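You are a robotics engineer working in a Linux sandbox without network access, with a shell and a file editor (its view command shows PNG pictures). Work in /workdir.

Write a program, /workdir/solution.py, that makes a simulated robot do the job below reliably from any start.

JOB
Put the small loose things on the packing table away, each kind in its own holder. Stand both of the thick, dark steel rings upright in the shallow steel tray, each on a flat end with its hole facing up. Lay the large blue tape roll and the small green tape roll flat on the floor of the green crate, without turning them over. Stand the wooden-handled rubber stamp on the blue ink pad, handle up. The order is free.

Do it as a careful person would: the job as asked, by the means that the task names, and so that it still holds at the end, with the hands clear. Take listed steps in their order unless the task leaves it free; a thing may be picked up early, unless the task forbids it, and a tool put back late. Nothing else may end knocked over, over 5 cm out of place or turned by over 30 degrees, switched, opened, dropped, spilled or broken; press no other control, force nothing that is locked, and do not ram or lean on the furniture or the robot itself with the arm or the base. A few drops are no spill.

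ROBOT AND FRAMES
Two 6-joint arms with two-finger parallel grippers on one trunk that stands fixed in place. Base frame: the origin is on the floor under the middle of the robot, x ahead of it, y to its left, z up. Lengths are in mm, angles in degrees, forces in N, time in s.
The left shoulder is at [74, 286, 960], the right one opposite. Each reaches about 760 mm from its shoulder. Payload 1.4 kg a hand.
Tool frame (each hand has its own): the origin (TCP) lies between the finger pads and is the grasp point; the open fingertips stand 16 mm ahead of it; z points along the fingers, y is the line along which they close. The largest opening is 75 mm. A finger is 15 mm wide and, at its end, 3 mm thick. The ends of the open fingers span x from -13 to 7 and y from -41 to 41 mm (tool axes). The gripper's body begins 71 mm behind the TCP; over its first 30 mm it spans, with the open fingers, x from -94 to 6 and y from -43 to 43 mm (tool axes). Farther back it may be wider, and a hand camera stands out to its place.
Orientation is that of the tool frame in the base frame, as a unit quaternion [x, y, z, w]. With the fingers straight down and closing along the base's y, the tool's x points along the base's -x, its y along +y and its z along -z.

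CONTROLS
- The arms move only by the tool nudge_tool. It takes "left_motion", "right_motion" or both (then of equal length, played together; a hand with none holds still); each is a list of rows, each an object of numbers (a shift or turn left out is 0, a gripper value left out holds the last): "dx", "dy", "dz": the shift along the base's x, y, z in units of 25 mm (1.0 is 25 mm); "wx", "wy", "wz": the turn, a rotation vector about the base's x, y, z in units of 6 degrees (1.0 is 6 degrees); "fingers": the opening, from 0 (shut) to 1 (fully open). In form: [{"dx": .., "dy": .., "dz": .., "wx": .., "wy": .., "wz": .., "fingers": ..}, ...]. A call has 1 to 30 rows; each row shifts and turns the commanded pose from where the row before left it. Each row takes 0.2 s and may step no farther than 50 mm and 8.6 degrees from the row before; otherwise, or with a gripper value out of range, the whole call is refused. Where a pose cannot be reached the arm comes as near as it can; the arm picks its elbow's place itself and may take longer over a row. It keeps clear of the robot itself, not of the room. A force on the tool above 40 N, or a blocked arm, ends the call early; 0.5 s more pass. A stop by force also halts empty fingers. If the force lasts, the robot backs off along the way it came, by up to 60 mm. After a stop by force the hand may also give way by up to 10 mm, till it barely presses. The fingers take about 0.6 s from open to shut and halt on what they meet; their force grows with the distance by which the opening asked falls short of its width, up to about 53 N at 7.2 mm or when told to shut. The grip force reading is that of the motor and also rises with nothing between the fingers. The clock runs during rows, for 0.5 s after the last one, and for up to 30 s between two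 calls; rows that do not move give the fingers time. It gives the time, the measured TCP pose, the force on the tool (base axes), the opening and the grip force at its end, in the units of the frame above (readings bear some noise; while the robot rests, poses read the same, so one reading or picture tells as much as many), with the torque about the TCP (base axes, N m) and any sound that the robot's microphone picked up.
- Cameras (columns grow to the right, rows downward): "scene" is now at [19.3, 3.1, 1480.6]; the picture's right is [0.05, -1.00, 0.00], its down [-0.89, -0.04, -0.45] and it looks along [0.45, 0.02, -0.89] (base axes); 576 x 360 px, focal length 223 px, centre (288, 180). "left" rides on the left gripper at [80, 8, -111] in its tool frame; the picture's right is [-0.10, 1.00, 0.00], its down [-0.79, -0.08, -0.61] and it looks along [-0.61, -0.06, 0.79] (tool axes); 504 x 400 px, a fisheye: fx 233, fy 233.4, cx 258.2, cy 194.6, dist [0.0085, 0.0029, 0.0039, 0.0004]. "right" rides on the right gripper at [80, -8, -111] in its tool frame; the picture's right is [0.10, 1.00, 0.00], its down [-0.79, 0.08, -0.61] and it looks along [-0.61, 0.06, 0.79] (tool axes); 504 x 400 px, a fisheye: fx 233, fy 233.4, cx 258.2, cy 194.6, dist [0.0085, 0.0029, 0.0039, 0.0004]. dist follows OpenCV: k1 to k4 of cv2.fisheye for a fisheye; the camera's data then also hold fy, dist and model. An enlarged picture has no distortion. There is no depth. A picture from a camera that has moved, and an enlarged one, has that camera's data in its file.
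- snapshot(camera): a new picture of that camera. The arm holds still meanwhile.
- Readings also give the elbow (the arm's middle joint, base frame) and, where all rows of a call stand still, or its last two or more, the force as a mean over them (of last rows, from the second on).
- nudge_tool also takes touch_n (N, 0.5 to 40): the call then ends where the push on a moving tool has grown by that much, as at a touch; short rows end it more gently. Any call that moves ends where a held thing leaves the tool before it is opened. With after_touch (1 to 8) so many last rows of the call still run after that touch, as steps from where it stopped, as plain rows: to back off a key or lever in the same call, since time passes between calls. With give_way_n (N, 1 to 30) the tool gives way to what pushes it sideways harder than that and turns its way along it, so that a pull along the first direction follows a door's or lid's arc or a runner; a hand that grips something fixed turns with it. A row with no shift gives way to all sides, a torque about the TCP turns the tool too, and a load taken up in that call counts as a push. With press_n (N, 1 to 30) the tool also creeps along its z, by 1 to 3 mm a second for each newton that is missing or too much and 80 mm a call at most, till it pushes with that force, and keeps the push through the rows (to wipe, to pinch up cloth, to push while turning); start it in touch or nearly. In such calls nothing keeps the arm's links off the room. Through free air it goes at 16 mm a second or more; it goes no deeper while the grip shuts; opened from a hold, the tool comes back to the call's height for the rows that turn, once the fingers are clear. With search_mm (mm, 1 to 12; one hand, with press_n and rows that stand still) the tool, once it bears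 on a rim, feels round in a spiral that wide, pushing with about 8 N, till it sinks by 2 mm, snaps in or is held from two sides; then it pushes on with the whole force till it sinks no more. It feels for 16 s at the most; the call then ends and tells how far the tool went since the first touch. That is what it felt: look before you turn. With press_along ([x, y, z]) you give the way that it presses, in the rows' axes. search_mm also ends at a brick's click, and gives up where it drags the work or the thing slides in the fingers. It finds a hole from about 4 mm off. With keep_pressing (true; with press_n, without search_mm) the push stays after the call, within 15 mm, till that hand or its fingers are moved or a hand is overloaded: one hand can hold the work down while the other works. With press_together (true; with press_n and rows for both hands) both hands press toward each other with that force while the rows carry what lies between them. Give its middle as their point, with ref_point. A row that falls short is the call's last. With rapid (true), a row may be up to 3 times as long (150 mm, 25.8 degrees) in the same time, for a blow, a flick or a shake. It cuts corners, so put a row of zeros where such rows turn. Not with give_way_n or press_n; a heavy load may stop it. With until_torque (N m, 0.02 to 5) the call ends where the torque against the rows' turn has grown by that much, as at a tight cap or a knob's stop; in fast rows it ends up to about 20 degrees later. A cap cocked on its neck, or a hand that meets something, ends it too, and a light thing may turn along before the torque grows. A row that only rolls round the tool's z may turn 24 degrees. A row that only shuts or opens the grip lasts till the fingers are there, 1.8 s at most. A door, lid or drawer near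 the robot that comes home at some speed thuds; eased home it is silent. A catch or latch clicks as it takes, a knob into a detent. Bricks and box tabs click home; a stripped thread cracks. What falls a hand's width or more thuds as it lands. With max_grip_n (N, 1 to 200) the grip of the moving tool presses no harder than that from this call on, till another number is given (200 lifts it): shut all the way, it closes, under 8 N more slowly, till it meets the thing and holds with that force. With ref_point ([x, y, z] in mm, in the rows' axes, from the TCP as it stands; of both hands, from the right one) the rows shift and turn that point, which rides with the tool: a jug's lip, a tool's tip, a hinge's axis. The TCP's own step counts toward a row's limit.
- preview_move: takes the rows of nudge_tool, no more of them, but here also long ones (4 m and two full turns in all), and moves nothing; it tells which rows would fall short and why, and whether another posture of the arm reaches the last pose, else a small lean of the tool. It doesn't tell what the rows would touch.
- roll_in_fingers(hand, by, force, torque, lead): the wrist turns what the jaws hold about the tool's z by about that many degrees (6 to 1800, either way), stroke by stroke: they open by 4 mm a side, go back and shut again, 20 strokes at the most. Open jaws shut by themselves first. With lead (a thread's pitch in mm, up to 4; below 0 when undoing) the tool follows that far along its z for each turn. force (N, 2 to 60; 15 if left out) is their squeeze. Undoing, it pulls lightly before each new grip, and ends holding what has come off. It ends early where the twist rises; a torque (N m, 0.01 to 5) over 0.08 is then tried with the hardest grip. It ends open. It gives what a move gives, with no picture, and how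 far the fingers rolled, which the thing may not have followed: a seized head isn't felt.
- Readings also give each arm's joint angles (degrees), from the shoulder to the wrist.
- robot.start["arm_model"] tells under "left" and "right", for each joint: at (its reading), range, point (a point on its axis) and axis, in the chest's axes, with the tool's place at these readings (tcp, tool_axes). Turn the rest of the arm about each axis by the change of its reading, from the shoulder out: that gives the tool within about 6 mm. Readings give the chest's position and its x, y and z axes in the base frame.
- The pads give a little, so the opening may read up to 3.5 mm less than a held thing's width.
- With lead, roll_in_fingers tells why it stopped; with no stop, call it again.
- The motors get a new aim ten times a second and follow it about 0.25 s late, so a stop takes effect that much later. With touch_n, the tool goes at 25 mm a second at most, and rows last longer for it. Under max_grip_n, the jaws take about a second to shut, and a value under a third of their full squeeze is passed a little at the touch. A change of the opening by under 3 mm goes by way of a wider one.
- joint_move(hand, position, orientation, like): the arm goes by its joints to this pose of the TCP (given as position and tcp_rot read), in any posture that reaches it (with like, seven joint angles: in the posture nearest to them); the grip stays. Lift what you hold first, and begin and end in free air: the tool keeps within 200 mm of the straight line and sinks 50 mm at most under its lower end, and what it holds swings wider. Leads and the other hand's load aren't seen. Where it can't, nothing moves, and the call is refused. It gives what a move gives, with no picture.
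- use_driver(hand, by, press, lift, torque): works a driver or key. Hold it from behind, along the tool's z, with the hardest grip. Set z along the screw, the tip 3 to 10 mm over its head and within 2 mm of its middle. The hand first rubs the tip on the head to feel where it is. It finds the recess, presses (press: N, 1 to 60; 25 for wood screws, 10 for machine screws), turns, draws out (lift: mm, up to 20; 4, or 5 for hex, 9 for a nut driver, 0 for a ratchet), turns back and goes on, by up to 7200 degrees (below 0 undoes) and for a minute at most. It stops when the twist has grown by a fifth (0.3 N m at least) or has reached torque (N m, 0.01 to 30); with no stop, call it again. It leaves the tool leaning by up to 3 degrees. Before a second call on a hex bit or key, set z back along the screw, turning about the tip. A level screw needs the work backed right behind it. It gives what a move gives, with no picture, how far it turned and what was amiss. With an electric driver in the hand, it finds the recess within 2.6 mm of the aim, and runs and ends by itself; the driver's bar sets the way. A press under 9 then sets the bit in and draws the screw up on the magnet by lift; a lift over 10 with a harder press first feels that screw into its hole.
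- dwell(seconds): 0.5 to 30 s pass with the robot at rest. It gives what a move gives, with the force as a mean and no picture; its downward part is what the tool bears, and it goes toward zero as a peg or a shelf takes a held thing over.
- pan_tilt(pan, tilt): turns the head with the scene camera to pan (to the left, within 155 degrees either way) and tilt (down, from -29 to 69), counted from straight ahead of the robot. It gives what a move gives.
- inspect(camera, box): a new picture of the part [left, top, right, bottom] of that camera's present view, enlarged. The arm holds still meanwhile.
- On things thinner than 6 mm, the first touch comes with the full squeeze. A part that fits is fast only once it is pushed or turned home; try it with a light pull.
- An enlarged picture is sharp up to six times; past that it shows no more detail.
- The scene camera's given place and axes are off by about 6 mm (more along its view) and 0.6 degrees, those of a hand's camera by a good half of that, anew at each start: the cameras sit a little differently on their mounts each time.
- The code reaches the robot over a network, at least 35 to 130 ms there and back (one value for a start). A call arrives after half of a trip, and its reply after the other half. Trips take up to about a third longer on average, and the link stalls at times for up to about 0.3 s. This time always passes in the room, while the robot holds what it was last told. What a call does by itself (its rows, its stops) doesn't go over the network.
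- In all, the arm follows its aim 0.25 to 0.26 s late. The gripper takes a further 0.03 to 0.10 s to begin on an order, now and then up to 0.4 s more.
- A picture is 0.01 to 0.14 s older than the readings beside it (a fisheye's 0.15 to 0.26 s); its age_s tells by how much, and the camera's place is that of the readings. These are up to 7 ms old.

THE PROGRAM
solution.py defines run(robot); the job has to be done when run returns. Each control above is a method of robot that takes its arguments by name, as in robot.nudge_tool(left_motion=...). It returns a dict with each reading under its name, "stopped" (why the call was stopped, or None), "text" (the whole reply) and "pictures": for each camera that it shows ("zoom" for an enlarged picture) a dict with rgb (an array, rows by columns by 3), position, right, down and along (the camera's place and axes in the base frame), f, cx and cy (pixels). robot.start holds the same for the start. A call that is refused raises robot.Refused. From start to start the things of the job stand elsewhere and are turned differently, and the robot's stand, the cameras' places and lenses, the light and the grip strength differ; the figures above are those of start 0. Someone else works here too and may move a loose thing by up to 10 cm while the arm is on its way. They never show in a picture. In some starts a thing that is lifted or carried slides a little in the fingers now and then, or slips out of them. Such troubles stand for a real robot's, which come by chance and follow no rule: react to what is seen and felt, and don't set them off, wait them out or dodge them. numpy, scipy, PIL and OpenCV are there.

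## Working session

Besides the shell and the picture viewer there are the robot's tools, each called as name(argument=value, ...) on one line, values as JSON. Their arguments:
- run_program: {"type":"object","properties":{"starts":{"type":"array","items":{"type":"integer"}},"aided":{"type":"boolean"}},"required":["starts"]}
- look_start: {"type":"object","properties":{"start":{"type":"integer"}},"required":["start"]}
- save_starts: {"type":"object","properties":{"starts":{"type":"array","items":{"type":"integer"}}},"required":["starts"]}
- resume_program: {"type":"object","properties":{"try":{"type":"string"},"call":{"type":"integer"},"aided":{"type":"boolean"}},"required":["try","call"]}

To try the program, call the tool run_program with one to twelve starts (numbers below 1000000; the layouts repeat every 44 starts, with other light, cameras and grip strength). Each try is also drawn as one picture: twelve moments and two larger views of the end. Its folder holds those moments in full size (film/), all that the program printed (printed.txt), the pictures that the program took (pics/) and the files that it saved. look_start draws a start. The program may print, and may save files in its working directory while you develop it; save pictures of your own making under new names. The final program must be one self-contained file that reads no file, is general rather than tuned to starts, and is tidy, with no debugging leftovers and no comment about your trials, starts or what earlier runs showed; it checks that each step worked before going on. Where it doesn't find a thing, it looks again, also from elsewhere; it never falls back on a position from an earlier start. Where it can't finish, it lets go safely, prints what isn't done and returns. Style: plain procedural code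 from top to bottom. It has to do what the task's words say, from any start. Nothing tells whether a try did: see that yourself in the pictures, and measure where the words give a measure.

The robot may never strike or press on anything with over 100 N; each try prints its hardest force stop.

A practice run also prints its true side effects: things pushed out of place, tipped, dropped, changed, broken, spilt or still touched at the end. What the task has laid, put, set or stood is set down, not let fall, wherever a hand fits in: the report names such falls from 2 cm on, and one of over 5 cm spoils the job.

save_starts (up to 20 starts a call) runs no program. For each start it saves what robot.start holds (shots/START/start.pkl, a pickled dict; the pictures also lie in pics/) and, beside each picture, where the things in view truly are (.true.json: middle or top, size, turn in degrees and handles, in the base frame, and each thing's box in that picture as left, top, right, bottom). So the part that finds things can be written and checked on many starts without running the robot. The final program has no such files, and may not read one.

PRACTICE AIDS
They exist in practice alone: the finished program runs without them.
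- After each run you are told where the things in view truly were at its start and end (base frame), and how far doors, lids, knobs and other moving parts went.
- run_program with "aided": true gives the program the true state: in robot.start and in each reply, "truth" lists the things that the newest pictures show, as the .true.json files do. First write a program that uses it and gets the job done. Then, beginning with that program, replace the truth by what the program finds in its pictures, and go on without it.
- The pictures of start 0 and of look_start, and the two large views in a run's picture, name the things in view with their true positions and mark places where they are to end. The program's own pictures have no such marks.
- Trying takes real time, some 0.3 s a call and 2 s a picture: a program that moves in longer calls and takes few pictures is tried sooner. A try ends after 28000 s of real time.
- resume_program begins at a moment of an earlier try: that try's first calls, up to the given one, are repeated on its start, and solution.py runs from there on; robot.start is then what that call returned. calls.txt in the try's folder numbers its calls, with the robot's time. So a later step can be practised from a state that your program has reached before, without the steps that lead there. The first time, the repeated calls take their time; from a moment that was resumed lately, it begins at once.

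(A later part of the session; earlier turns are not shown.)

```bash
cd /workdir && cat src/c_arm.py src/d_plan.py
```

```text
# ---------------------------------------------------------------- the arms

LOWER = np.array([-148, -88, 14, -88, 2, -118])
UPPER = np.array([173, 118, 155, 88, 178, 118])
FRICTION = np.array([0.2, 0.55, 0.35, 0.4, 0.35, 0.3])
UPPER_ARM, FOREARM, ELBOW_KINK = 264, np.hypot(245, 60), np.arctan2(60, 245)
FINGERS_DOWN = np.diag([-1.0, 1, -1, 1])
WIDE_OPEN = 75


def new_arm(name, side):
    """An arm's errors are six joint offsets, a shift of its base and its camera's seat."""
    mount = shift(80.4, 7.9 * side, -110.5)
    mount[:3, :3] = Rotation.from_matrix(np.transpose(
        [[-0.0975 * side, 0.995, 0], [-0.787, -0.077 * side, -0.612],
         [-0.609, -0.06 * side, 0.791]])).as_matrix()
    return {'name': name, 'side': side, 'base': np.array([60, 300 * side, 960]), 'mount': mount,
            'errors': np.zeros(15), 'doubt': spread(*[2.5] * 6, 8, 8, 6, 3, 3, 3, 0.3, 0.3, 0.3),
            'sag': np.zeros(6), 'held': None, 'hold': None, 'shut': False, 'parked': False}


def forward(arm, joints):
    side, q = arm['side'], np.moveaxis(joints, -1, 0)
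    return (shift(*arm['base']) @ turn('z', -side * q[0]) @ shift(20) @ turn('y', q[1])
            @ shift(z=UPPER_ARM) @ turn('y', q[2] - 90) @ shift(245, 0, 60) @ turn('y', q[3] - 90)
            @ shift(z=-74) @ turn('x', side * (q[4] - 90)) @ turn('z', side * q[5])
            @ shift(-44, 0, -166.3) @ FINGERS_DOWN)


def hand_pose(arm, errors=None):
    errors = arm['errors'] if errors is None else errors
    return shift(*errors[6:9]) @ forward(arm, arm['joints'] + errors[:6])


def camera_seat(arm, errors):
    return arm['mount'] @ twist(errors[9:])


def solve(arm, poses):
    """Joint readings that put the hand at the poses, with the spare reach and joint range."""
    side, axes = arm['side'], poses[..., :3, :3]
    wrist = poses[..., :3, 3] - axes @ [44, 0, 166.3] - arm['base'] - arm['errors'][6:9]
    swing = np.arctan2(wrist[..., 1], wrist[..., 0])
    cos, sin = np.cos(swing)[..., None], np.sin(swing)[..., None]
    x, y, z = np.moveaxis(axes * [-1, 1, -1], -2, 0)
    x, y = cos * x + sin * y, cos * y - sin * x
    pitch = np.arctan2(x[..., 2], z[..., 2])
    out = np.hypot(wrist[..., 0], wrist[..., 1]) + 74 * np.sin(pitch) - 20
    up = wrist[..., 2] + 74 * np.cos(pitch)
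    length = np.hypot(out, up)
    bend = np.arccos(np.clip((length ** 2 - UPPER_ARM ** 2 - FOREARM ** 2)
                             / (2 * UPPER_ARM * FOREARM), -1, 1))
    shoulder = np.arctan2(out, up) - np.arctan2(FOREARM * np.sin(bend),
                                                UPPER_ARM + FOREARM * np.cos(bend))
    elbow = bend + ELBOW_KINK
    joints = np.degrees(np.stack(
        [-side * swing, shoulder, elbow, pitch - shoulder - elbow + np.pi,
         np.pi / 2 - side * np.arcsin(np.clip(y[..., 2], -1, 1)),
         side * np.arctan2(y[..., 0], y[..., 1])], -1)) - arm['errors'][:6]
    return joints, UPPER_ARM + FOREARM - length, np.minimum(joints - LOWER, UPPER - joints).min(-1)


def take_readings(cell, reply):
    for arm in cell['arms']:
        arm['joints'] = np.delete(np.array(reply[arm['name'] + '_joint angles'], float), 2)
        arm['opening'] = reply[arm['name'] + '_opening']
        if arm['held'] is not None:
            arm['held']['pose'] = hand_pose(arm) @ arm['hold']
        arm['force'] = np.array(reply[arm['name'] + '_contact_force'])  #DBG
    cell['t'] = reply['t']  #DBG


def renew_aim(cell, arm):
    """Command the arm to stay where it is, so that the aim kept here is the robot's own."""
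    arm['aim'] = np.clip(arm['joints'] - arm['sag'], LOWER + [1, 1, 8, 1, 1, 1], UPPER - 1)
    pose = forward(arm, arm['aim'])
    try:
        take_readings(cell, cell['robot'].joint_move(
            hand=arm['name'], position=pose[:3, 3].tolist(), like=np.insert(arm['aim'], 2, 0).tolist(),
            orientation=Rotation.from_matrix(pose[:3, :3]).as_quat().tolist()))
    except cell['robot'].Refused:
        log(cell, 'REFUSED renew')  #DBG
        arm['aim'] = arm['joints']


def send(cell, arm, rows):
    """Play the rows; a stop, or the loss of what is held, is a setback."""
    for first in range(0, len(rows), 30):
        reply = cell['robot'].nudge_tool(**{arm['name'] + '_motion': rows[first:first + 30]})
        take_readings(cell, reply)
        odd = [l for l in reply['text'].splitlines() if not l.startswith(('t:', 'left_', 'right_', 'chest', 'head', 'left joints', 'right joints', 'stops so'))]  #DBG
        if odd: log(cell, 'TEXT', len(rows[first:first + 30]), odd, arm['joints'], arm['aim'])  #DBG
        if reply['stopped']:
            arm['aim'] = arm['joints']
            log(cell, 'STOP', reply['stopped'], arm['opening'], hand_pose(arm)[:3, 3])  #DBG
            raise Setback(reply['stopped'])
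        if 'out of reach' in reply['text']:
            renew_aim(cell, arm)
            return


def follow(cell, arm, path, pace, free=True):
    """Move through the joint readings, aiming a little past each to overcome friction."""
    rows, previous, way = [], arm['joints'], np.zeros(6)
    arm['parked'] = False
    for joints in path:
        way = np.clip((joints - previous) / 0.15, -1, 1)
        aim = np.clip(joints + FRICTION * way - arm['sag'], LOWER + 0.3, UPPER - 0.3)
        fine = forward(arm, np.linspace(arm['aim'], aim, 9))
        steps = np.array([untwist(step) for step in between(fine[:-1], fine[1:])])
        count = int(8 * max(np.linalg.norm(steps[:, :3], axis=1).max() / pace,
                            np.linalg.norm(steps[:, 3:], axis=1).max() / (pace / 4.5))) + 1
        poses = forward(arm, np.linspace(arm['aim'], aim, count + 1))
        for before, after in zip(poses, poses[1:]):
            row = np.r_[(after - before)[:3, 3] / 25, untwist(after @ np.linalg.inv(before))[3:] / 6]
            rows.append(dict(zip(('dx', 'dy', 'dz', 'wx', 'wy', 'wz'), row.tolist())))
        previous, arm['aim'] = joints, aim
    start = arm['joints']  #DBG
    send(cell, arm, rows + [{}] * 3)
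    cell['moves'].append(dict(t=cell['t'], arm=arm['name'], start=start, goal=previous, way=way, aim=arm['aim'], sag=arm['sag'], got=arm['joints'], free=free, held=arm['held'] and arm['held']['kind'], force=arm['force']))  #DBG
    if distance(forward(arm, arm['joints']), forward(arm, previous)) > 55:
        raise Setback('the %s arm fell short of its goal' % arm['name'])
    if free:
        arm['sag'] = np.clip(arm['sag'] + 0.5 * abs(way) * (arm['joints'] - previous), -1.2, 2.5)


def settle(cell, arm, pose, tolerance):
    """Make small moves till the hand is within the tolerance of the pose."""
    for _ in range(4):
        error = untwist(between(hand_pose(arm), pose))
        if np.linalg.norm(error[:3]) < tolerance and np.linalg.norm(error[3:]) < 1.5:
            return
        follow(cell, arm, [solve(arm, pose)[0]], 12)
    log(cell, 'unsettled', untwist(between(hand_pose(arm), pose)))  #DBG
    if distance(hand_pose(arm), pose) > 20:
        raise Setback('the %s hand does not get to its place' % arm['name'])


def set_fingers(cell, arm, opening):
    arm['shut'] = opening == 0
    send(cell, arm, [{'fingers': float(np.clip(opening / WIDE_OPEN, 0, 1))}, {}, {}])


def finger_points(opening, side):
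    """Corners of one finger, level by level from the tip."""
    levels = ((14, -8, 3), (0, -18, 5), (-12, -26, 8), (-24, -34, 13), (-40, -50, 20),
              (-56, -94, 26), (-70, -94, 26))
    return np.array([[x, side * (opening / 2 + thickness), z] for z, back, thickness in levels
                     for x in np.linspace(back, 7, 2 + (z < -30) + 2 * (z < -50))])


def hand_balls(arm, opening):
    """The hand with its camera and wrist, as rows of x, y, z and radius in the tool frame."""
    balls = [[*point, 0] for side in (1, -1) for point in finger_points(opening, side)]
    balls += [[*point, 0] for point in grid([-94, -69, -44, -19, 6], [-43, 43], [-72, -92])]
    balls += [[-44, 0, z, 32] for z in range(-105, -240, -22)] + [[-85, 0, -105, 16]]
    balls += [[x, 0, -128, 7] for x in range(-10, 80, 12)] + [[90, 9 * arm['side'], -124, 17]]
    return np.array(balls, float)


def load_balls(arm):
    """The held thing, in the same form."""
    if arm['held'] is None:
        return np.zeros((0, 4))
    half_length, half_width, radius, height = SHAPES[arm['held']['kind']]
    points = apply(arm['hold'], slab(half_length, half_width, radius, 0, min(height, 25)))
    return np.c_[points, np.zeros(len(points))]


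# ---------------------------------------------------------------- looking

def picture_pose(picture):
    pose = shift(*picture['position'])
    pose[:3, :3] = Rotation.from_matrix(
        np.transpose([picture['right'], picture['down'], picture['along']])).as_matrix()
    return pose


def mask_hand(view, arm):
    """Blind the view where the hand itself or the rim of the lens shows."""
    blind, seat = view['blind'], camera_seat(arm, arm['errors'])
    half = arm['opening'] / 2
    parts = [grid([9, -94], [-half - 27, half + 27], [-58, -200])]
    for side in (1, -1):
        outer = finger_points(arm['opening'], side)
        parts.append(np.vstack([outer, outer * [1, 0, 1] + [0, side * half, 2]]))
    for part in parts:
        pairs = np.linspace(part[:, None], part[None], 5).reshape(-1, 3)
        cv2.fillConvexPoly(blind, cv2.convexHull(pixels(view, localise(seat, pairs)).astype(np.int32)), 1)
    rows, columns = np.indices(blind.shape)
    blind[np.hypot(columns - view['centre'][0], rows - view['centre'][1]) > 1.08 * view['focal'][0]] = 1
    blind[int(0.85 * len(blind)):] = 1
    view['blind'] = cv2.dilate(blind, np.ones((9, 9), np.uint8))


def correct_errors(arm, camera_of, run_fit):
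    """One Kalman step: carry the arm's doubt to its camera, fit, and carry the result back."""
    camera = camera_of(arm['errors'])
    slopes = np.transpose([untwist(between(camera, camera_of(arm['errors'] + 0.1 * change))) / 0.1
                           for change in np.eye(15)])
    expected = slopes @ arm['doubt'] @ slopes.T + spread(0.4, 0.4, 0.4, 0.1, 0.1, 0.1)
    change, remaining, things = run_fit(expected)
    gain = arm['doubt'] @ slopes.T @ np.linalg.inv(expected)
    return (arm['errors'] + gain @ change,
            arm['doubt'] - gain @ (expected - remaining) @ gain.T, things)


def find_camera_seat(cell, arm):
    """Raise the open fingers against the wall, and see from them how the camera sits."""
    follow(cell, arm, [np.array([0, -5, 85, 30, 90, 0])], 35)
    set_fingers(cell, arm, WIDE_OPEN)
    picture = cell['robot'].snapshot(camera=arm['name'])['pictures'][arm['name']]
    view = make_view(picture, arm['mount'])
    fingers = [{'kind': 'fingers', 'pose': np.eye(4)}]
    errors, doubt, fitted = correct_errors(
        arm, lambda errors: camera_seat(arm, errors),
        lambda expected: fit(view, expected, fingers, [FIXED], start=rough_aim(view, fingers, [], 5)))
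    log(cell, 'seat', arm['name'], errors[9:], fitted[0]['match'])  #DBG
    if fitted[0]['match'] > 0.6:
        arm['errors'], arm['doubt'] = errors, doubt


def others_than(cell, *things):
    return [other for other in cell['things'] if all(other is not thing for thing in things)]


def of_kind(cell, *kinds):
    return [thing for kind in kinds for thing in cell['things'] if thing['kind'] == kind]


def not_found(cell):
    return [kind for kind, count in COUNTS.items() for _ in range(count - len(of_kind(cell, kind)))]


def contents(cell, holder):
    return [thing for thing in of_kind(cell, *HOLDERS) if holder['kind'] in FLOORS
            and footprint_gap(holder['kind'], localise(holder['pose'], thing['pose'][:3, 3])) < 0
            and all(thing is not arm['held'] for arm in cell['arms'])]


def same_way_round(pose, other):
    """The pose of a crate or tray, turned by half a turn if that is nearer to the other."""
    return pose @ turn('z', 180 * round((heading(other) - heading(pose)) / 180))


def move_with_contents(cell, holder, pose):
    for thing in contents(cell, holder):
        thing['pose'] = same_way_round(pose, holder['pose']) @ between(holder['pose'], thing['pose'])
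    holder['pose'] = pose


def is_missing(thing):
    """Whether a thing that should show well in the last picture did not."""
    return thing['share'] > 0.35 and thing['match'] < 0.25


def relocate(cell, view, thing, span):
    others = others_than(cell, thing)
    found = detect(view, thing['kind'], np.r_[thing['pose'][:2, 3], TABLE], (span, span), others)
    log(cell, 'relocate', thing['kind'], thing['pose'][:3, 3], round(thing['share'], 2), round(thing['match'], 2), found and (found['pose'][:3, 3], round(found['match'], 2)))  #DBG
    if found is not None:
        move_with_contents(cell, thing, found['pose'])
        thing.update(found)
    return found is not None


def look(cell, arm, wanted=()):
    """Match a hand picture to the map, searching for any wanted thing that has moved."""
    picture = cell['robot'].snapshot(camera=arm['name'])['pictures'][arm['name']]
    moved = min(1, np.linalg.norm(arm['joints'] - arm.get('last_look', arm['joints'])) / 30) + 0.1
    arm['doubt'] = arm['doubt'] + moved * spread(*[0.3] * 6, 1.5, 1.5, 1.5, *[0] * 6)
    arm['last_look'] = arm['joints']

    def camera_of(errors):
        return hand_pose(arm, errors) @ camera_seat(arm, errors)

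    def run_fit(expected):
        span = np.clip(3 * np.sqrt(np.diag(expected)[3:].max()), 2, 9)
        return fit(view, expected, things, map_doubts(things), held,
                   rough_aim(view, things, held, span))

    before = hand_pose(arm)  #DBG
    record(cell, arm, picture)  #DBG
    view = make_view(picture, camera_of(arm['errors']))
    mask_hand(view, arm)
    things, held = others_than(cell, arm['held']), [arm['held']] if arm['held'] else []
    errors, doubt, fitted = correct_errors(arm, camera_of, run_fit)
    for thing, result in zip(things, fitted):
        thing.update(share=result['share'], match=result['match'])
    fitted_view = dict(view, pose=camera_of(errors))
    if any([relocate(cell, fitted_view, thing, 120) for thing in wanted if is_missing(thing)]):
        errors, doubt, fitted = correct_errors(arm, camera_of, run_fit)
    if sum(result['share'] * (result['match'] > GOOD_MATCH) for result in fitted) > 0.3:
        arm['errors'], arm['doubt'] = errors, doubt
        for thing, result in zip(things, fitted):
            if result['match'] > GOOD_MATCH:
                thing.update(result)
                lay_on_map(thing, things)
    view['pose'] = camera_of(arm['errors'])
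    if arm['held'] is not None:
        arm['held']['pose'] = hand_pose(arm) @ arm['hold']
    log(cell, 'look', len(cell['log']) - 1, arm['name'], hand_pose(arm)[:3, 3], 'corr', untwist(between(before, hand_pose(arm))), ' '.join(f"{t['kind'][:2]}{t['share']:.1f}/{t['match']:.1f}" for t in things if t['share'] > .1))  #DBG
    overlay(cell, view)  #DBG
    return view


def head_view(cell, tilt):
    """Two enlarged head pictures, joined into one view of the whole table."""
    robot = cell['robot']
< truncated lines 310-337 >
...thing, result in zip(cell['things'], fitted):
            thing.update(share=result['share'], match=result['match'])
        for holder in filter(is_missing, of_kind(cell, *FLOORS)):
            relocate(cell, view, holder, 120)
        cell['things'] = [thing for thing in cell['things'] if not is_missing(thing)]
    known = len(cell['things'])
    find_the_rest(cell, view, np.array([560, 0, TABLE]), (300, 520))
    if cell['things'] and not known:
        change, _, fitted = fit(view, spread(6, 6, 8, 0.6, 0.6, 0.6), cell['things'],
                                [ROUGHLY_PLACED] * len(cell['things']))
        cell['things'], cell['head_error'] = fitted, cell['head_error'] @ twist(change)
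        view['pose'] = view['pose'] @ twist(change)  #DBG
    for thing in cell['things']:
        lay_on_map(thing, cell['things'])
    log(cell, 'survey', len(cell['log']) - 1, ' '.join(f"{t['kind'][:2]}{('F', t['pose'][2, 3].round(), lean(t['pose']).round()) if t['fallen'] else ''}{t['pose'][:2, 3]}{t['share']:.1f}/{t['match']:.1f}" for t in cell['things']))  #DBG
    overlay(cell, view)  #DBG


# ---------------------------------------------------------------- planning

# The opening for taking each kind of thing, the width it then holds, and the opening to let go.
OPENINGS = {'bush': (75, 48, 64), 'blue': (48, 19, 34), 'green': (75, 62, 74),
            'stamp': (70, 31, 60), 'crate': (52, 18, 44)}
EASY = 14


def clearance(balls, poses, obstacles):
    """For each hand pose, the least gap between the balls and the obstacles, up to 40."""
    points = apply(poses, balls[:, :3])
    radii = np.broadcast_to(balls[:, 3], points.shape[:-1])
    bottoms = points[..., 2] - radii
    gaps = np.where((balls[:, 2] < -50) | (bottoms < TABLE), np.minimum(bottoms - TABLE, 40), 40)
    for thing in obstacles:
        half_length, _, _, height = SHAPES[thing['kind']]
        near = ((bottoms < thing['pose'][2, 3] + height + 40)
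                & (distance(poses, thing['pose']) < half_length + 320)[..., None])
        gaps[near] = np.minimum(gaps[near], surface_gap(thing, points[near]) - radii[near])
    return gaps.min(-1)


def pose_costs(arm, poses, opening, obstacles, blind_cost=0):
    """How awkward each hand pose is; infinite where it is out of reach or would collide."""
    joints, reach, play = solve(arm, poses)
    fits = (reach > 4) & (play > 3)
    joints, reach, play, costs = joints[fits], reach[fits], play[fits], np.full(fits.shape, np.inf)
    gap = clearance(hand_balls(arm, opening), poses[fits], obstacles)
    sight = apply(poses[fits], np.linspace(arm['mount'][:3, 3], [0, 0, 0], 12))
    from_base = np.linalg.norm(sight[:, 0, :2] - arm['base'][:2], axis=1)
    blocked = sum(surface_gap(thing, sight[:, :-2]).min(1) < 2
                  for thing in obstacles if thing['kind'] == 'crate')
    costs[fits] = (np.where((gap > 5) & (from_base > 110), np.maximum(0, 24 - gap) ** 2 / 24, np.inf)
                   + blind_cost * blocked + 60 * poses[fits][:, 2, 1] ** 2
                   + np.maximum(0, 24 - reach) ** 2 / 50 + np.maximum(0, 12 - play) ** 2 / 15
                   + 0.01 * abs(joints[:, 5]) + 0.02 * abs(joints[:, 4] - 90))
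    return costs


def tilted_hand(tilts, touch):
    """Hand poses, tilted towards +x, that bring the tool point touch to the origin."""
    return turn('y', -np.asarray(tilts)) @ FINGERS_DOWN @ shift(*-np.array(touch))


def grips_for(kind):
    """The ways to hold a thing, as hand poses in its frame, with a cost for each."""
    if kind == 'crate':
        along = [turn('z', side) @ shift(x, 94, 119) for side in (0, 180) for x in range(-105, 106, 21)]
        across = [turn('z', side) @ shift(x, 141, 119) for side in (90, 270) for x in range(-56, 57, 14)]
        hands = turn('z', [0, 180])[:, None] @ tilted_hand(range(0, 51, 10), (-2, 0, 4))
        grips = (np.array(along + across)[:, None, None] @ hands).reshape(-1, 4, 4)
    elif kind == 'stamp':
        hands = np.concatenate([tilted_hand(range(10, 61, 5), (-3, 0, -2)),
                                tilted_hand((62, 65, 68), (-1, 0, 6))])
        grips = (shift(z=KNOB_HEIGHT) @ turn('z', range(0, 180, 15))[:, None] @ hands).reshape(-1, 4, 4)
    else:
        tilts = np.arange(-15, 51, 5)
        heights = 4 + 8 * np.cos(np.radians(tilts)) + 6 * abs(np.sin(np.radians(tilts)))
        grips = shift(z=heights) @ tilted_hand(tilts, (-2, 0, 8))
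        if kind == 'blue':
            grips = np.concatenate([shift(y=47) @ grips, shift(y=-47) @ grips])
    return grips, 0.04 * abs(np.degrees(np.arccos(-grips[:, 2, 2])) - 15)


def symmetries(kind):
    return turn('z', range(0, 360, 10) if kind in RINGS else (0, 180))


def grip_costs(arm, kind, poses, grips, taking, obstacles):
    """Cost and best turn of each grip (rows) on a thing at each of the poses (columns)."""
    turns = symmetries(kind)
    opening, blind_cost = (OPENINGS[kind][0], 20) if taking else (OPENINGS[kind][2], 1)
    costs = np.array([pose_costs(arm, poses[:, None] @ turns @ grip, opening, obstacles, blind_cost)
                      for grip in grips])
    return costs.min(-1), turns[costs.argmin(-1)]


def room_for(kind, poses, obstacles):
    """The level gap between a thing at each of the poses and the nearest obstacle."""
    points = apply(poses, slab(*SHAPES[kind][:3], 0))
    gaps = [footprint_gap(other['kind'], localise(other['pose'], points)).min(-1) for other in obstacles]
    return np.min(gaps + [np.full(len(poses), 99.0)], 0)


def holder_places(kind, holder, obstacles):
    """Free places for a thing on its holder's floor, in the holder's frame, with their costs."""
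    middle, half_length, half_width, height = FLOORS[holder['kind']]
    if kind == 'stamp':
        x, y, angles = grid((0, -12, 12), (0, -9, 9), (0, -8, 8)).T
        places = shift(x, y + middle, height) @ turn('z', angles)
        gaps = floor_gap(holder, apply(holder['pose'] @ places, slab(*SHAPES[kind][:3], 0))).min(1)
        return places[gaps > 4], (15 - gaps[gaps > 4]) ** 2 / 12
    x, y = np.array([half_length, half_width]) - SHAPES[kind][0] - 9
    spots = grid(np.linspace(-x, x, 9), np.linspace(-y, y, 5 if y > 22 else 3))
    places = shift(*spots.T, height)
    poses = holder['pose'] @ places
    gaps = np.minimum(floor_gap(holder, poses[:, :3, 3]) - SHAPES[kind][0],
                      room_for(kind, poses, [other for other in obstacles if other is not holder]))
    return places[gaps > 8], np.maximum(0, 20 - gaps[gaps > 8]) ** 2 / 40


def set_down_costs(cell, kind, poses, obstacles):
    """The cost of setting a thing down, by arm, grip and pose."""
    grips, extra = grips_for(kind)
    return np.array([grip_costs(arm, kind, poses, grips, False, obstacles)[0]
                     for arm in cell['arms']]) + extra[:, None]


def pick_up_costs(cell, kind, poses, obstacles, useful):
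    """The cost of picking a thing up, by arm, grip and pose; only useful grips are tried."""
    grips = grips_for(kind)[0]
    costs = np.full(useful.shape + (len(poses),), np.inf)
    for index, arm in enumerate(cell['arms']):
        if useful[index].any():
            costs[index, useful[index]] = grip_costs(arm, kind, poses, grips[useful[index]],
                                                     True, obstacles)[0]
    return costs


def holder_goal(cell, kind, holder, obstacles, later=()):
    """Where a thing may go in its holder, leaving room for those that come later."""
    places, costs = holder_places(kind, holder, obstacles)
    for other in later:
        theirs, their_costs = holder_places(other['kind'], holder, obstacles)
        if len(theirs) and len(places):
            their_costs = their_costs + set_down_costs(
                cell, other['kind'], holder['pose'] @ theirs, obstacles).min((0, 1))
            gaps = distance(places[:, None], theirs) - SHAPES[kind][0] - SHAPES[other['kind']][0]
            crowding = np.where(gaps > 14, np.maximum(0, 34 - gaps) ** 2 / 80, np.inf)
            costs = costs + np.minimum((their_costs + crowding).min(1), 60)
    return {'holder': holder, 'places': places, 'costs': costs}


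def goal_poses(goal):
    return goal['places'] if goal['holder'] is None else goal['holder']['pose'] @ goal['places']


def goal_costs(cell, kind, goal, obstacles):
    """The least cost of reaching the goal, by arm and grip."""
    if not len(goal['places']):
        return np.full((2, len(grips_for(kind)[0])), np.inf)
    return (set_down_costs(cell, kind, goal_poses(goal), obstacles) + goal['costs']).min(-1)


def on_table(cell, points, margin):
    """Whether points lie over the part of the table on which things were first seen."""
    inside = [cv2.pointPolygonTest(cell['table'], (float(x), float(y)), True)
              for x, y, _ in points.reshape(-1, 3)]
    return np.reshape(inside, points.shape[:-1]) > margin


def table_goal(cell, thing, obstacles, onward=None):
    """Free places on the table; with onward costs, those from which the thing can go on."""
    kind = thing['kind']
    places = shift(*grid(np.arange(240, 700, 30), np.arange(-480, 481, 30)).T, TABLE)
    if kind == 'stamp':
        places = (places[::2, None] @ turn('z', (0, 60, 120))).reshape(-1, 4, 4)
    room = room_for(kind, places, obstacles)
    free = (room > 20) & on_table(cell, places[:, :3, 3], min(SHAPES[kind][0], 35) - 12)
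    places, costs = places[free], np.maximum(0, 45 - room[free]) / 8
    costs = costs + distance(places, thing['pose']) / 100
    if onward is not None and len(places):
        costs += (pick_up_costs(cell, kind, places, obstacles, np.isfinite(onward))
                  + onward[..., None]).min((0, 1))
    best = np.argsort(costs)[:min(40, np.isfinite(costs).sum())]
    return {'holder': None, 'places': places[best], 'costs': costs[best]}


def choose_grip(cell, thing, onward, obstacles):
    """The cheapest arm and grip, given what each costs further on."""
    kind = thing['kind']
    costs = onward + pick_up_costs(cell, kind, thing['pose'][None], obstacles, np.isfinite(onward))[..., 0]
    side, index = np.unravel_index(costs.argmin(), costs.shape)
    arm, grip = cell['arms'][side], grips_for(kind)[0][index]
    turned = grip_costs(arm, kind, thing['pose'][None], [grip], True, obstacles)[1][0, 0]
    return costs.min(), arm, turned @ grip


def crate_way(start, end):
    """The crate's poses on a straight slide."""
    change = untwist(between(start, end))
    count = int(np.linalg.norm(change[:3]) / 20) + 2
    return np.array([start @ twist(share * change) for share in np.linspace(0, 1, count)])


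def choose_crate_grip(cell, way, obstacles):
    """The cheapest arm and grip on the crate's rim for sliding it along a way."""
    grips, extra = grips_for('crate')
    costs = np.array([np.max([pose_costs(arm, pose @ grips, OPENINGS['crate'][0],
                                         obstacles + [{'kind': 'crate', 'pose': pose}])
                              for pose in way[[0, len(way) // 2, -1]]], 0) for arm in cell['arms']])
    pull = unit(localise(way[0], way[-1][:3, 3]))
    costs += extra + abs(np.cross(grips[:, :3, 3], pull)[:, 2]) / 30
    side, index = np.unravel_index(costs.argmin(), costs.shape)
    return costs.min(), cell['arms'][side], grips[index]


def packing_cost(cell, tapes, crate, obstacles):
    goal = holder_goal(cell, tapes[0]['kind'], crate, obstacles + [crate], tapes[1:])
    return goal_costs(cell, tapes[0]['kind'], goal, obstacles + [crate]).min() / len(tapes)


def choose_station(cell, tapes, crate):
    """Where the crate should stand, so that a hand can lay the tapes on its floor."""
    inside = [thing for thing in contents(cell, crate) if not thing['fallen']]
    obstacles = others_than(cell, crate, *tapes, *inside)
    best, best_cost = crate['pose'], packing_cost(cell, tapes, crate, obstacles + inside)
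    log(cell, 'station in place', best_cost)  #DBG
    towards = [np.arctan2(*(arm['base'] - crate['pose'][:3, 3])[1::-1]) for arm in cell['arms']]
    for length in range(30, 271, 30):
        slide_cost = 3 + length / 60
        if best_cost < max(slide_cost + 4, 9):
            break
        for angle in np.unique(np.round(np.add.outer(towards, (-0.45, 0, 0.45)) % (2 * np.pi), 2)):
            move = shift(length * np.cos(angle), length * np.sin(angle))
            way = crate_way(crate['pose'], move @ crate['pose'])
            if (any(room_for(other['kind'], other['pose'][None], [dict(crate, pose=pose)]) < min(
                    12, room_for(other['kind'], other['pose'][None], [crate]) - 1)
                    for other in obstacles for pose in way)
                    or not on_table(cell, apply(way[-1], slab(142, 95, 14, 0)), -45).all()):
                continue
            moved = [dict(thing, pose=move @ thing['pose']) for thing in inside]
            cost = slide_cost + packing_cost(cell, tapes, dict(crate, pose=way[-1]), obstacles + moved)
            if cost < best_cost:
                cost += max(0, choose_crate_grip(cell, way, obstacles)[0] - 6)
            if cost < best_cost:
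                best, best_cost = way[-1], cost
    log(cell, 'station', (best - crate['pose'])[:2, 3], best_cost)  #DBG
    return best


def raised(arm, pose, heights):
    """Joint readings above a pose, with the hand tilted outward where the reach needs it."""
    _, reach, play = solve(arm, pose)
    sideways = unit(np.cross(pose[:3, 3] - arm['base'], [0, 0, 1]))
    tilts = spin(np.multiply.outer(np.arange(0, 60, 1.5), sideways))
    poses = (shift(*pose[:3, 3]) @ shift(z=np.asarray(heights, float)))[:, None] @ tilts
    joints, reaches, plays = solve(arm, poses @ shift(*-pose[:3, 3]) @ pose)
    shortfall = np.maximum(0, np.clip(reach, 1, 6) - reaches) + np.maximum(0, np.clip(play, 1, 3) - plays)
    return joints[np.arange(len(joints)), (shortfall > 0.01).choose([0, 1 + shortfall]).argmin(1)]


def steps_between(start, end):
    return np.linspace(start, end, int(abs(end - start) / 20) + 2)


def route(cell, arm, pose, height):
    """A path up, across at the lowest safe level, and down to the height above the pose."""
    here = hand_pose(arm)
    balls = np.vstack([hand_balls(arm, max(arm['opening'], 40)), load_balls(arm)])
    obstacles = others_than(cell, arm['held'])
    for level in np.arange(TABLE + 80, TABLE + 400, 20):
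        up = raised(arm, here, steps_between(0, max(0, level - here[2, 3])))[1:]
        down = raised(arm, pose, steps_between(max(height, level - pose[2, 3]), height))
        across = shift(*arm['errors'][6:9]) @ forward(arm, np.linspace(up[-1], down[0], 40) + arm['errors'][:6])
        lowest = (apply(across, balls[:, :3])[..., 2] - balls[:, 3])[:, balls[:, 2] > -50].min()
        if clearance(balls, across, obstacles).min() > 24 and lowest > TABLE + (100 if not_found(cell) else 42):
            break
    path = [arm['joints']]
    for joints in np.vstack([up, down]):
        if abs(joints - path[-1]).max() > 0.2:
            path.append(joints)
    return path[1:]
```

```bash
cd /workdir && cat src/e_job.py; cat build.py; cat tmp/seeds.txt
```

```text
# ---------------------------------------------------------------- picking and placing

# How far fingers that point straight ahead would push a thing on as they press it down.
SLANT_PUSH = 6


def park(cell, arm):
    """Take the arm to its own side, out of the head's view and the other arm's way."""
    if not arm['parked']:
        pose = shift(180, 600 * arm['side'], 1000) @ turn('z', 68 * arm['side'])
        follow(cell, arm, route(cell, arm, pose @ tilted_hand(10, (0, 0, 0)), 0), 35)
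        arm['parked'] = True


def travel(cell, arm, pose, height):
    for other in cell['arms']:
        if other is not arm:
            park(cell, other)
    follow(cell, arm, route(cell, arm, pose, height), 25 if arm['held'] else 32)


def rise(cell, arm, height):
    follow(cell, arm, raised(arm, hand_pose(arm), steps_between(0, height)[1:]), 14)


def descend(cell, arm, pose, height, free=True):
    """Line up over the pose at the present height, and go straight down to the given one."""
    heights = steps_between(hand_pose(arm)[2, 3] - pose[2, 3], height)
    follow(cell, arm, raised(arm, pose, heights), 12 if height > 0 else 7, free)


def hover_pose(arm, pose, height):
    joints = raised(arm, pose, [height])[0]
    return shift(*arm['errors'][6:9]) @ forward(arm, joints + arm['errors'][:6])


def forget(cell, thing, reason):
    """Take a thing off the map, so that it is searched for again."""
    cell['things'] = others_than(cell, thing)
    return Setback('the %s %s' % (NAMES[thing['kind']], reason))


def check_in_place(cell, arm, thing):
    """Look at a thing; it is a setback if it is not where the plan has it."""
    planned = thing['pose']
    look(cell, arm, [thing])
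    if is_missing(thing):
        raise forget(cell, thing, 'is not to be seen')
    if distance(planned, thing['pose']) > 18:
        raise Setback('the %s has been moved' % NAMES[thing['kind']])


def grasp(cell, arm, thing, grip):
    """Close the fingers on a thing, looking again on the way down."""
    opening, width, _ = OPENINGS[thing['kind']]
    log(cell, 'GRASP', thing['kind'], arm['name'], (thing['pose'] @ grip)[:3, 3], solve(arm, thing['pose'] @ grip))  #DBG
    if abs(arm['opening'] - opening) > 3:
        set_fingers(cell, arm, opening)
    travel(cell, arm, thing['pose'] @ grip, 85)
    check_in_place(cell, arm, thing)
    low = {'bush': 36, 'blue': 32, 'green': 26}.get(thing['kind'], 42)
    descend(cell, arm, thing['pose'] @ grip, low)
    check_in_place(cell, arm, thing)
    settle(cell, arm, hover_pose(arm, thing['pose'] @ grip, low), 1.8)
    descend(cell, arm, thing['pose'] @ grip, 0, free=False)
    log(cell, 'down', untwist(between(thing['pose'] @ grip, hand_pose(arm))), arm['force'])  #DBG
    check_in_place(cell, arm, thing)
    error = (hand_pose(arm) - thing['pose'] @ grip)[:3, 3]
    log(cell, 'error', error)  #DBG
    if error[2] > 9 or np.linalg.norm(error) > 15:
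        raise Setback('the fingers did not get round the %s' % NAMES[thing['kind']])
    settle(cell, arm, thing['pose'] @ grip, 3)
    set_fingers(cell, arm, 0)
    log(cell, 'width', arm['opening'])  #DBG
    if not width - 7 < arm['opening'] < width + 6:
        raise Setback('the fingers did not close on the %s' % NAMES[thing['kind']])


def pick_up(cell, arm, thing, grip):
    grasp(cell, arm, thing, grip)
    hold = between(hand_pose(arm), thing['pose'])
    hold[1, 3] = np.linalg.inv(grip)[1, 3]
    arm['held'], arm['hold'], thing['fallen'] = thing, hold, False
    rise(cell, arm, 50)


def has_slipped(arm):
    return arm['opening'] < OPENINGS[arm['held']['kind']][1] - 10


def fit_held(view, arm, others):
    """Fit the held thing, which can sink in the fingers and swing about them."""
    held, pivot = arm['held'], np.linalg.inv(arm['hold'])[:3, 3]
    levers = np.eye(6)
    levers[:3, 3:] = np.radians(np.cross(pivot, np.eye(3))).T
    doubt = levers @ spread(2.5, 2.5, 6, 8, 8, 4) @ levers.T
    best, = fit(view, FIXED, [held], [doubt], others)[2]
    for sink, angle in grid((10, 20, 0), (0, -20, 20)) if best['match'] < 0.5 else []:
        thing = dict(held, pose=shift(z=-sink) @ hand_pose(arm) @ turn('y', angle) @ arm['hold'])
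        for _ in range(2):
            thing, = fit(view, FIXED, [thing], [doubt], others)[2]
        if thing['match'] > max(0.8, best['match'] + 0.05) and thing['share'] > 0.3:
            best = thing
    return best


def check_hold(cell, arm, wanted):
    """Look at the held thing and at what lies below, and note how it sits in the fingers."""
    thing = arm['held']
    view = look(cell, arm, wanted)
    if has_slipped(arm):
        raise Setback('the %s has slipped out' % NAMES[thing['kind']])
    fitted = fit_held(view, arm, others_than(cell, thing))
    log(cell, 'hold', arm['opening'], round(fitted['share'], 2), round(fitted['match'], 2), untwist(between(thing['pose'], fitted['pose'])), 'lean', round(lean(fitted['pose']), 1), [(round(t['share'], 2), round(t['match'], 2)) for t in wanted])  #DBG
    if fitted['match'] > 0.6 and fitted['share'] > 0.3:
        thing['pose'] = fitted['pose']
        arm['hold'] = between(hand_pose(arm), fitted['pose'])


def choose_place(cell, arm, goal):
    """The best of the goal's places for the held thing as it sits in the fingers."""
    thing = arm['held']
    costs, turns = grip_costs(arm, thing['kind'], goal_poses(goal), [np.linalg.inv(arm['hold'])],
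                              False, others_than(cell, thing))
    costs = costs[0] + goal['costs']
    if np.isinf(costs).all():
        raise Setback('no way to set the %s down there' % NAMES[thing['kind']])
    log(cell, 'place', goal['places'][costs.argmin()][:3, 3], costs.min(), goal['costs'][costs.argmin()])  #DBG
    return dict(goal, places=goal['places'][costs.argmin()] @ turns[0, costs.argmin()])


def release_pose(cell, arm, place, grip):
    """The hand pose that brings the held thing to the place, after any slide in the fingers."""
    thing, planned, level = arm['held'], place @ grip, place @ np.linalg.inv(arm['hold'])
    cost = pose_costs(arm, level[None], OPENINGS[thing['kind']][2], others_than(cell, thing))[0]
    if lean(planned @ arm['hold']) > 5 and np.isfinite(cost):
        log(cell, 'levelled', lean(planned @ arm['hold']), cost)  #DBG
        return level
    return shift(*(place - planned @ arm['hold'])[:3, 3]) @ planned


def set_down(cell, arm, goal):
    """Carry the held thing to the goal, press it lightly onto the floor there, and let go."""
    thing, holder = arm['held'], goal['holder']
    wanted = [holder] if holder else []
    high, low = (150, 30) if holder and holder['kind'] == 'crate' else (60, 25)
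    for _ in range(3):
        place, grip = choose_place(cell, arm, goal), np.linalg.inv(arm['hold'])
        planned = goal_poses(place)
        travel(cell, arm, planned @ grip, high)
        check_hold(cell, arm, wanted)
        if holder and is_missing(holder):
            raise Setback('the %s is not to be seen' % NAMES[holder['kind']])
        if distance(planned, goal_poses(place)) < 18:
            break
    target = release_pose(cell, arm, goal_poses(place), grip)
    settle(cell, arm, hover_pose(arm, target, high), 3)
    descend(cell, arm, target, low)
    check_hold(cell, arm, wanted)
    target = release_pose(cell, arm, goal_poses(place), grip)
    target = shift(*-SLANT_PUSH * target[:2, 2]) @ target
    settle(cell, arm, hover_pose(arm, target, low), 2.5)
    descend(cell, arm, target, -5, free=False)
    log(cell, 'pressed', (hand_pose(arm) - target)[:3, 3], arm['force'], solve(arm, target))  #DBG
    short = hand_pose(arm)[2, 3] - target[2, 3]
    if short > 6:
        descend(cell, arm, target, -5 - min(short, 10), free=False)
        log(cell, 'again', (hand_pose(arm) - target)[:3, 3], arm['force'])  #DBG
    if hand_pose(arm)[2, 3] > target[2, 3] + 12:
        raise Setback('the %s did not get down' % NAMES[thing['kind']])
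    let_go(cell, arm)
    rise(cell, arm, 70)
    look(cell, arm, [thing])
    log(cell, 'set', thing['kind'], between(goal_poses(place), thing['pose'])[:3, 3], thing['share'], thing['match'])  #DBG
    if is_missing(thing):
        raise forget(cell, thing, 'did not stay where it was set down')


def let_go(cell, arm):
    thing, arm['held'], arm['sag'] = arm['held'], None, np.zeros(6)
    lay_on_map(thing, cell['things'])
    set_fingers(cell, arm, OPENINGS[thing['kind']][2])


def carry(cell, thing, goal, onward):
    cost, arm, grip = choose_grip(cell, thing, onward, others_than(cell, thing))
    log(cell, 'CARRY', thing['kind'], goal['holder'] and goal['holder']['kind'], cost)  #DBG
    if np.isinf(cost):
        raise Setback('no way to move the %s' % NAMES[thing['kind']])
    pick_up(cell, arm, thing, grip)
    set_down(cell, arm, goal)


def stage(cell, thing, onward, obstacles):
    """Move a thing to a place on the table from which it can go on to its holder."""
    thing['staged'] = thing.get('staged', 0) + 1
    goal = table_goal(cell, thing, obstacles, onward)
    carry(cell, thing, goal, goal_costs(cell, thing['kind'], goal, others_than(cell, thing)))


def put_away(cell, thing, holder, later):
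    obstacles = others_than(cell, thing)
    goal = holder_goal(cell, thing['kind'], holder, obstacles, later)
    onward = goal_costs(cell, thing['kind'], goal, obstacles)
    if np.isinf(onward.min()):
        raise Setback('no place for the %s is in reach' % NAMES[thing['kind']])
    bearable = onward.min() + EASY + 10 * thing.get('staged', 0)
    if choose_grip(cell, thing, onward, obstacles)[0] > bearable:
        stage(cell, thing, onward, obstacles)
    else:
        carry(cell, thing, goal, onward)


def slide_crate(cell, crate, end):
    """Take the crate by its rim and slide it over the table."""
    cost, arm, grip = choose_crate_grip(cell, crate_way(crate['pose'], end),
                                        others_than(cell, crate, *contents(cell, crate)))
    log(cell, 'SLIDE', crate['pose'][:2, 3], heading(crate['pose']), end[:2, 3], cost, grip[:3, 3])  #DBG
    if np.isinf(cost):
        raise Setback('no way to slide the crate')
    grasp(cell, arm, crate, grip)
    cell.setdefault('home', crate['pose'])
    grip = between(crate['pose'], hand_pose(arm))
    try:
        follow(cell, arm, solve(arm, crate_way(crate['pose'], end)[1:] @ grip)[0], 10, free=False)
    finally:
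        move_with_contents(cell, crate, rest_pose('crate', hand_pose(arm) @ np.linalg.inv(grip), []))
    log(cell, 'slid', arm['opening'], untwist(between(end @ grip, hand_pose(arm))), arm['force'])  #DBG
    set_fingers(cell, arm, OPENINGS['crate'][2])
    rise(cell, arm, 85)
    look(cell, arm, [crate])
    log(cell, 'crate', untwist(between(end, crate['pose'])))  #DBG


# ---------------------------------------------------------------- taking stock

def empty_hand(cell, arm):
    """Set down what is still held, on a free spot if that works, and lift the hand clear."""
    thing = arm['held']
    if thing is not None and has_slipped(arm):
        arm['held'], arm['sag'], cell['things'] = None, np.zeros(6), others_than(cell, thing)
    renew_aim(cell, arm)
    if arm['held'] is not None:
        thing['troubles'] = thing.get('troubles', 0) + 1
        if thing['troubles'] % 3:
            set_down(cell, arm, table_goal(cell, thing, others_than(cell, thing)))
        else:
            drop = (rest_pose(thing['kind'], thing['pose'], cell['things']) - thing['pose'])[2, 3]
            descend(cell, arm, shift(z=drop) @ hand_pose(arm), -5, free=False)
            let_go(cell, arm)
    if arm['shut']:
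        set_fingers(cell, arm, arm['opening'] + 25)
    if hand_pose(arm)[2, 3] < TABLE + 170:
        rise(cell, arm, 60)


def search_by_hand(cell):
    """Look down into the crate and over the table with the hand cameras."""
    spots = [crate['pose'][:3, 3] for crate in of_kind(cell, 'crate')]
    for spot in spots + list(grid((420, 700), (330, 0, -330), [TABLE])):
        if not_found(cell):
            arm = cell['arms'][int(spot[1] < 0)]
            x, y, _ = spot - arm['base']
            far = np.clip(np.hypot(x, y) - 80, 280, 560)
            pose = (shift(*arm['base'][:2], TABLE + 220) @ turn('z', np.degrees(np.arctan2(y, x)))
                    @ shift(far) @ tilted_hand(max(0, far - 400) / 4.5, (0, 0, 0)))
            travel(cell, arm, pose, 0)
            find_the_rest(cell, look(cell, arm), spot, (200, 200))


def take_stock(cell):
    """Free the hands and bring the map up to date, looking further for what is not found."""
    for arm in cell['arms']:
        if not arm['parked']:
            empty_hand(cell, arm)
            park(cell, arm)
    for tilt in (55, 49, 63):
        if tilt == 55 or not_found(cell):
            survey(cell, tilt)
    if cell['searches'] > 0 and not_found(cell):
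        cell['searches'] -= 1
        search_by_hand(cell)
    cell['station'], cell['upset'] = None, False


# ---------------------------------------------------------------- the job

def is_put_away(cell, thing):
    kind = thing['kind']
    points = apply(thing['pose'], slab(*SHAPES[kind][:3], 0))
    return not thing['fallen'] and any(floor_gap(holder, points).min() > -4
                                       for holder in of_kind(cell, HOLDERS[kind]))


def still_out(cell, *kinds):
    """The things not yet put away: first any that has fallen, last any that resists."""
    return sorted((thing for thing in of_kind(cell, *kinds) if not is_put_away(cell, thing)),
                  key=lambda thing: (thing.get('staged', 0) // 3, not thing['fallen']))


def astray_crates(cell):
    """The crate, if it has been slid and is not back where it stood."""
    return [crate for crate in of_kind(cell, 'crate') if 'home' in cell
            and (abs(untwist(between(same_way_round(cell['home'], crate['pose']), crate['pose'])))
                 > [12, 12, 99, 99, 99, 8]).any()]


def unfinished(cell):
    return (['%s not found' % NAMES[kind] for kind in not_found(cell)]
            + ['%s not put away' % NAMES[thing['kind']] for thing in still_out(cell, *HOLDERS)]
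            + ['crate not back in its place' for _ in astray_crates(cell)])


def get_ready(cell):
    for arm in sorted(cell['arms'], key=lambda arm: arm['joints'][0]):
        renew_aim(cell, arm)
        find_camera_seat(cell, arm)
        park(cell, arm)


def bring_crate_near(cell, tapes, crate):
    """Clear the crate's way or slide it within reach; False when it stands well already."""
    if cell['station'] is None:
        cell['station'] = choose_station(cell, tapes, crate)
    if distance(crate['pose'], cell['station']) < 15:
        return False
    way = [dict(crate, pose=pose) for pose in crate_way(crate['pose'], cell['station'])]
    for index, tape in enumerate(tapes):
        obstacles, later = others_than(cell, crate, tape) + way[-1:], tapes[:index] + tapes[index + 1:]
        goal = holder_goal(cell, tape['kind'], way[-1], obstacles, later)
        onward = goal_costs(cell, tape['kind'], goal, obstacles)
        awkward = choose_grip(cell, tape, onward, obstacles)[0] > onward.min() + EASY
        if room_for(tape['kind'], tape['pose'][None], way) < 12 or (awkward and 'staged' not in tape):
            stage(cell, tape, onward, obstacles + way[:-1:3])
            return True
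    end, cell['station'] = cell['station'], None
    slide_crate(cell, crate, end)
    return True


def fill_holder(cell, kind):
    """Do the next step towards filling a holder; False when none is left."""
    things = still_out(cell, *[other for other in HOLDERS if HOLDERS[other] == kind])
    if not things or not of_kind(cell, kind):
        return False
    holder, = of_kind(cell, kind)
    if kind != 'crate' or not bring_crate_near(cell, things, holder):
        put_away(cell, things[0], holder, things[1:])
    return True


def return_crate(cell):
    for crate in astray_crates(cell):
        slide_crate(cell, crate, same_way_round(cell['home'], crate['pose']))
    return bool(astray_crates(cell))


def persist(cell, step, *arguments):
    """Repeat a step while there is more of it to do, taking stock after each setback."""
    setbacks = 0
    for _ in range(14):
        try:
            if cell['upset'] and step is not take_stock:
                take_stock(cell)
            if not step(cell, *arguments):
                return
        except (Setback, cell['robot'].Refused) as setback:
            log(cell, 'SETBACK', setback); print('Setback:', setback)  #DBG
            cell['upset'], cell['trouble'], setbacks = True, setback, setbacks + 1
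            if setbacks == 5:
                return


def run(robot):
    cell = {'robot': robot, 'arms': [new_arm('left', 1), new_arm('right', -1)], 'things': [],
            'head_error': np.eye(4), 'station': None, 'searches': 3, 'upset': False, 'trouble': None}
    cell['log'], cell['moves'] = [], []  #DBG
    try: job(cell)  #DBG
    finally: pickle.dump(cell['log'], open('log.pkl', 'wb')); pickle.dump(cell['moves'], open('moves.pkl', 'wb'))  #DBG
def job(cell):  #DBG
    robot = cell['robot']  #DBG
    take_readings(cell, robot.start)
    persist(cell, get_ready)
    persist(cell, take_stock)
    outlines = [apply(thing['pose'], slab(*SHAPES[thing['kind']][:3], 0)) for thing in cell['things']]
    for _ in range(3):
        if outlines and unfinished(cell):
            cell['table'] = cv2.convexHull(np.vstack(outlines)[:, :2].astype(np.float32))
            for holder in ('pad', 'tray', 'crate'):
                persist(cell, fill_holder, holder)
            persist(cell, return_crate)
            persist(cell, take_stock)
    if unfinished(cell):
        print('Not done: %s. Last trouble: %s.' % (', '.join(unfinished(cell)), cell['trouble']))
    else:
        print('Everything is put away.')
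def log(cell, *words):  #DBG
    open('trace.txt', 'a').write(' '.join(str(round(w, 2) if isinstance(w, float) else w) for w in (cell.get('t', 0), *words)) + '\n')  #DBG
def record(cell, arm, picture):  #DBG
    import copy  #DBG
    cell['log'].append(copy.deepcopy(dict(arm=arm, picture=picture, things=cell['things'], head_error=cell['head_error'])))  #DBG
def overlay(cell, view):  #DBG
    import copy  #DBG
    cell['log'][-1].update(copy.deepcopy(dict(after=cell['things'], pose=view['pose'], blind=view['blind'])))  #DBG
import glob,sys,re
s=''.join(open(f).read() for f in sorted(glob.glob('/workdir/src/?_*.py')))
if 'final' in sys.argv: s=''.join(l for l in s.splitlines(True) if '#DBG' not in l).rstrip()+'\n'
open('/workdir/solution.py','w').write(s);print(len(s.splitlines()),'lines')
[491501, 739702, 523054, 213913, 490358, 397695, 786216, 132996, 450698, 456974, 441648, 256115]
[112963, 214860, 446191, 697746, 233075, 70189, 116931, 866230, 769433, 585453, 46103, 342419]
[856566, 495936, 360968, 657199, 608313, 210148, 80530, 47414, 711849, 482032, 298733, 188481]
[813467, 191645, 596861, 153967, 243590, 626766, 537992, 215402, 84934, 606673, 425275, 203800]
[653535, 244301, 753141, 654136, 704024, 458270, 690907, 395328, 419808, 677954, 582389, 211448]
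[162502, 543780, 766906, 258854, 720142, 488231, 259938, 128734, 709404, 392848, 743009, 790460]
[725201, 521170, 91189, 513051, 847246, 49714, 440968, 524172, 806624, 405124, 700460, 382091]
[423869, 490521, 257774, 837417, 16919, 684059, 788844, 361663, 470097, 394830, 667689, 416649]
[721629, 514324, 501801, 395096, 498483, 589130, 504920, 248870, 648723, 525435, 482259, 747271]
[204765, 763403, 239827, 286619, 522185, 688319, 408020, 113893, 600913, 247954, 837704, 744871]
```

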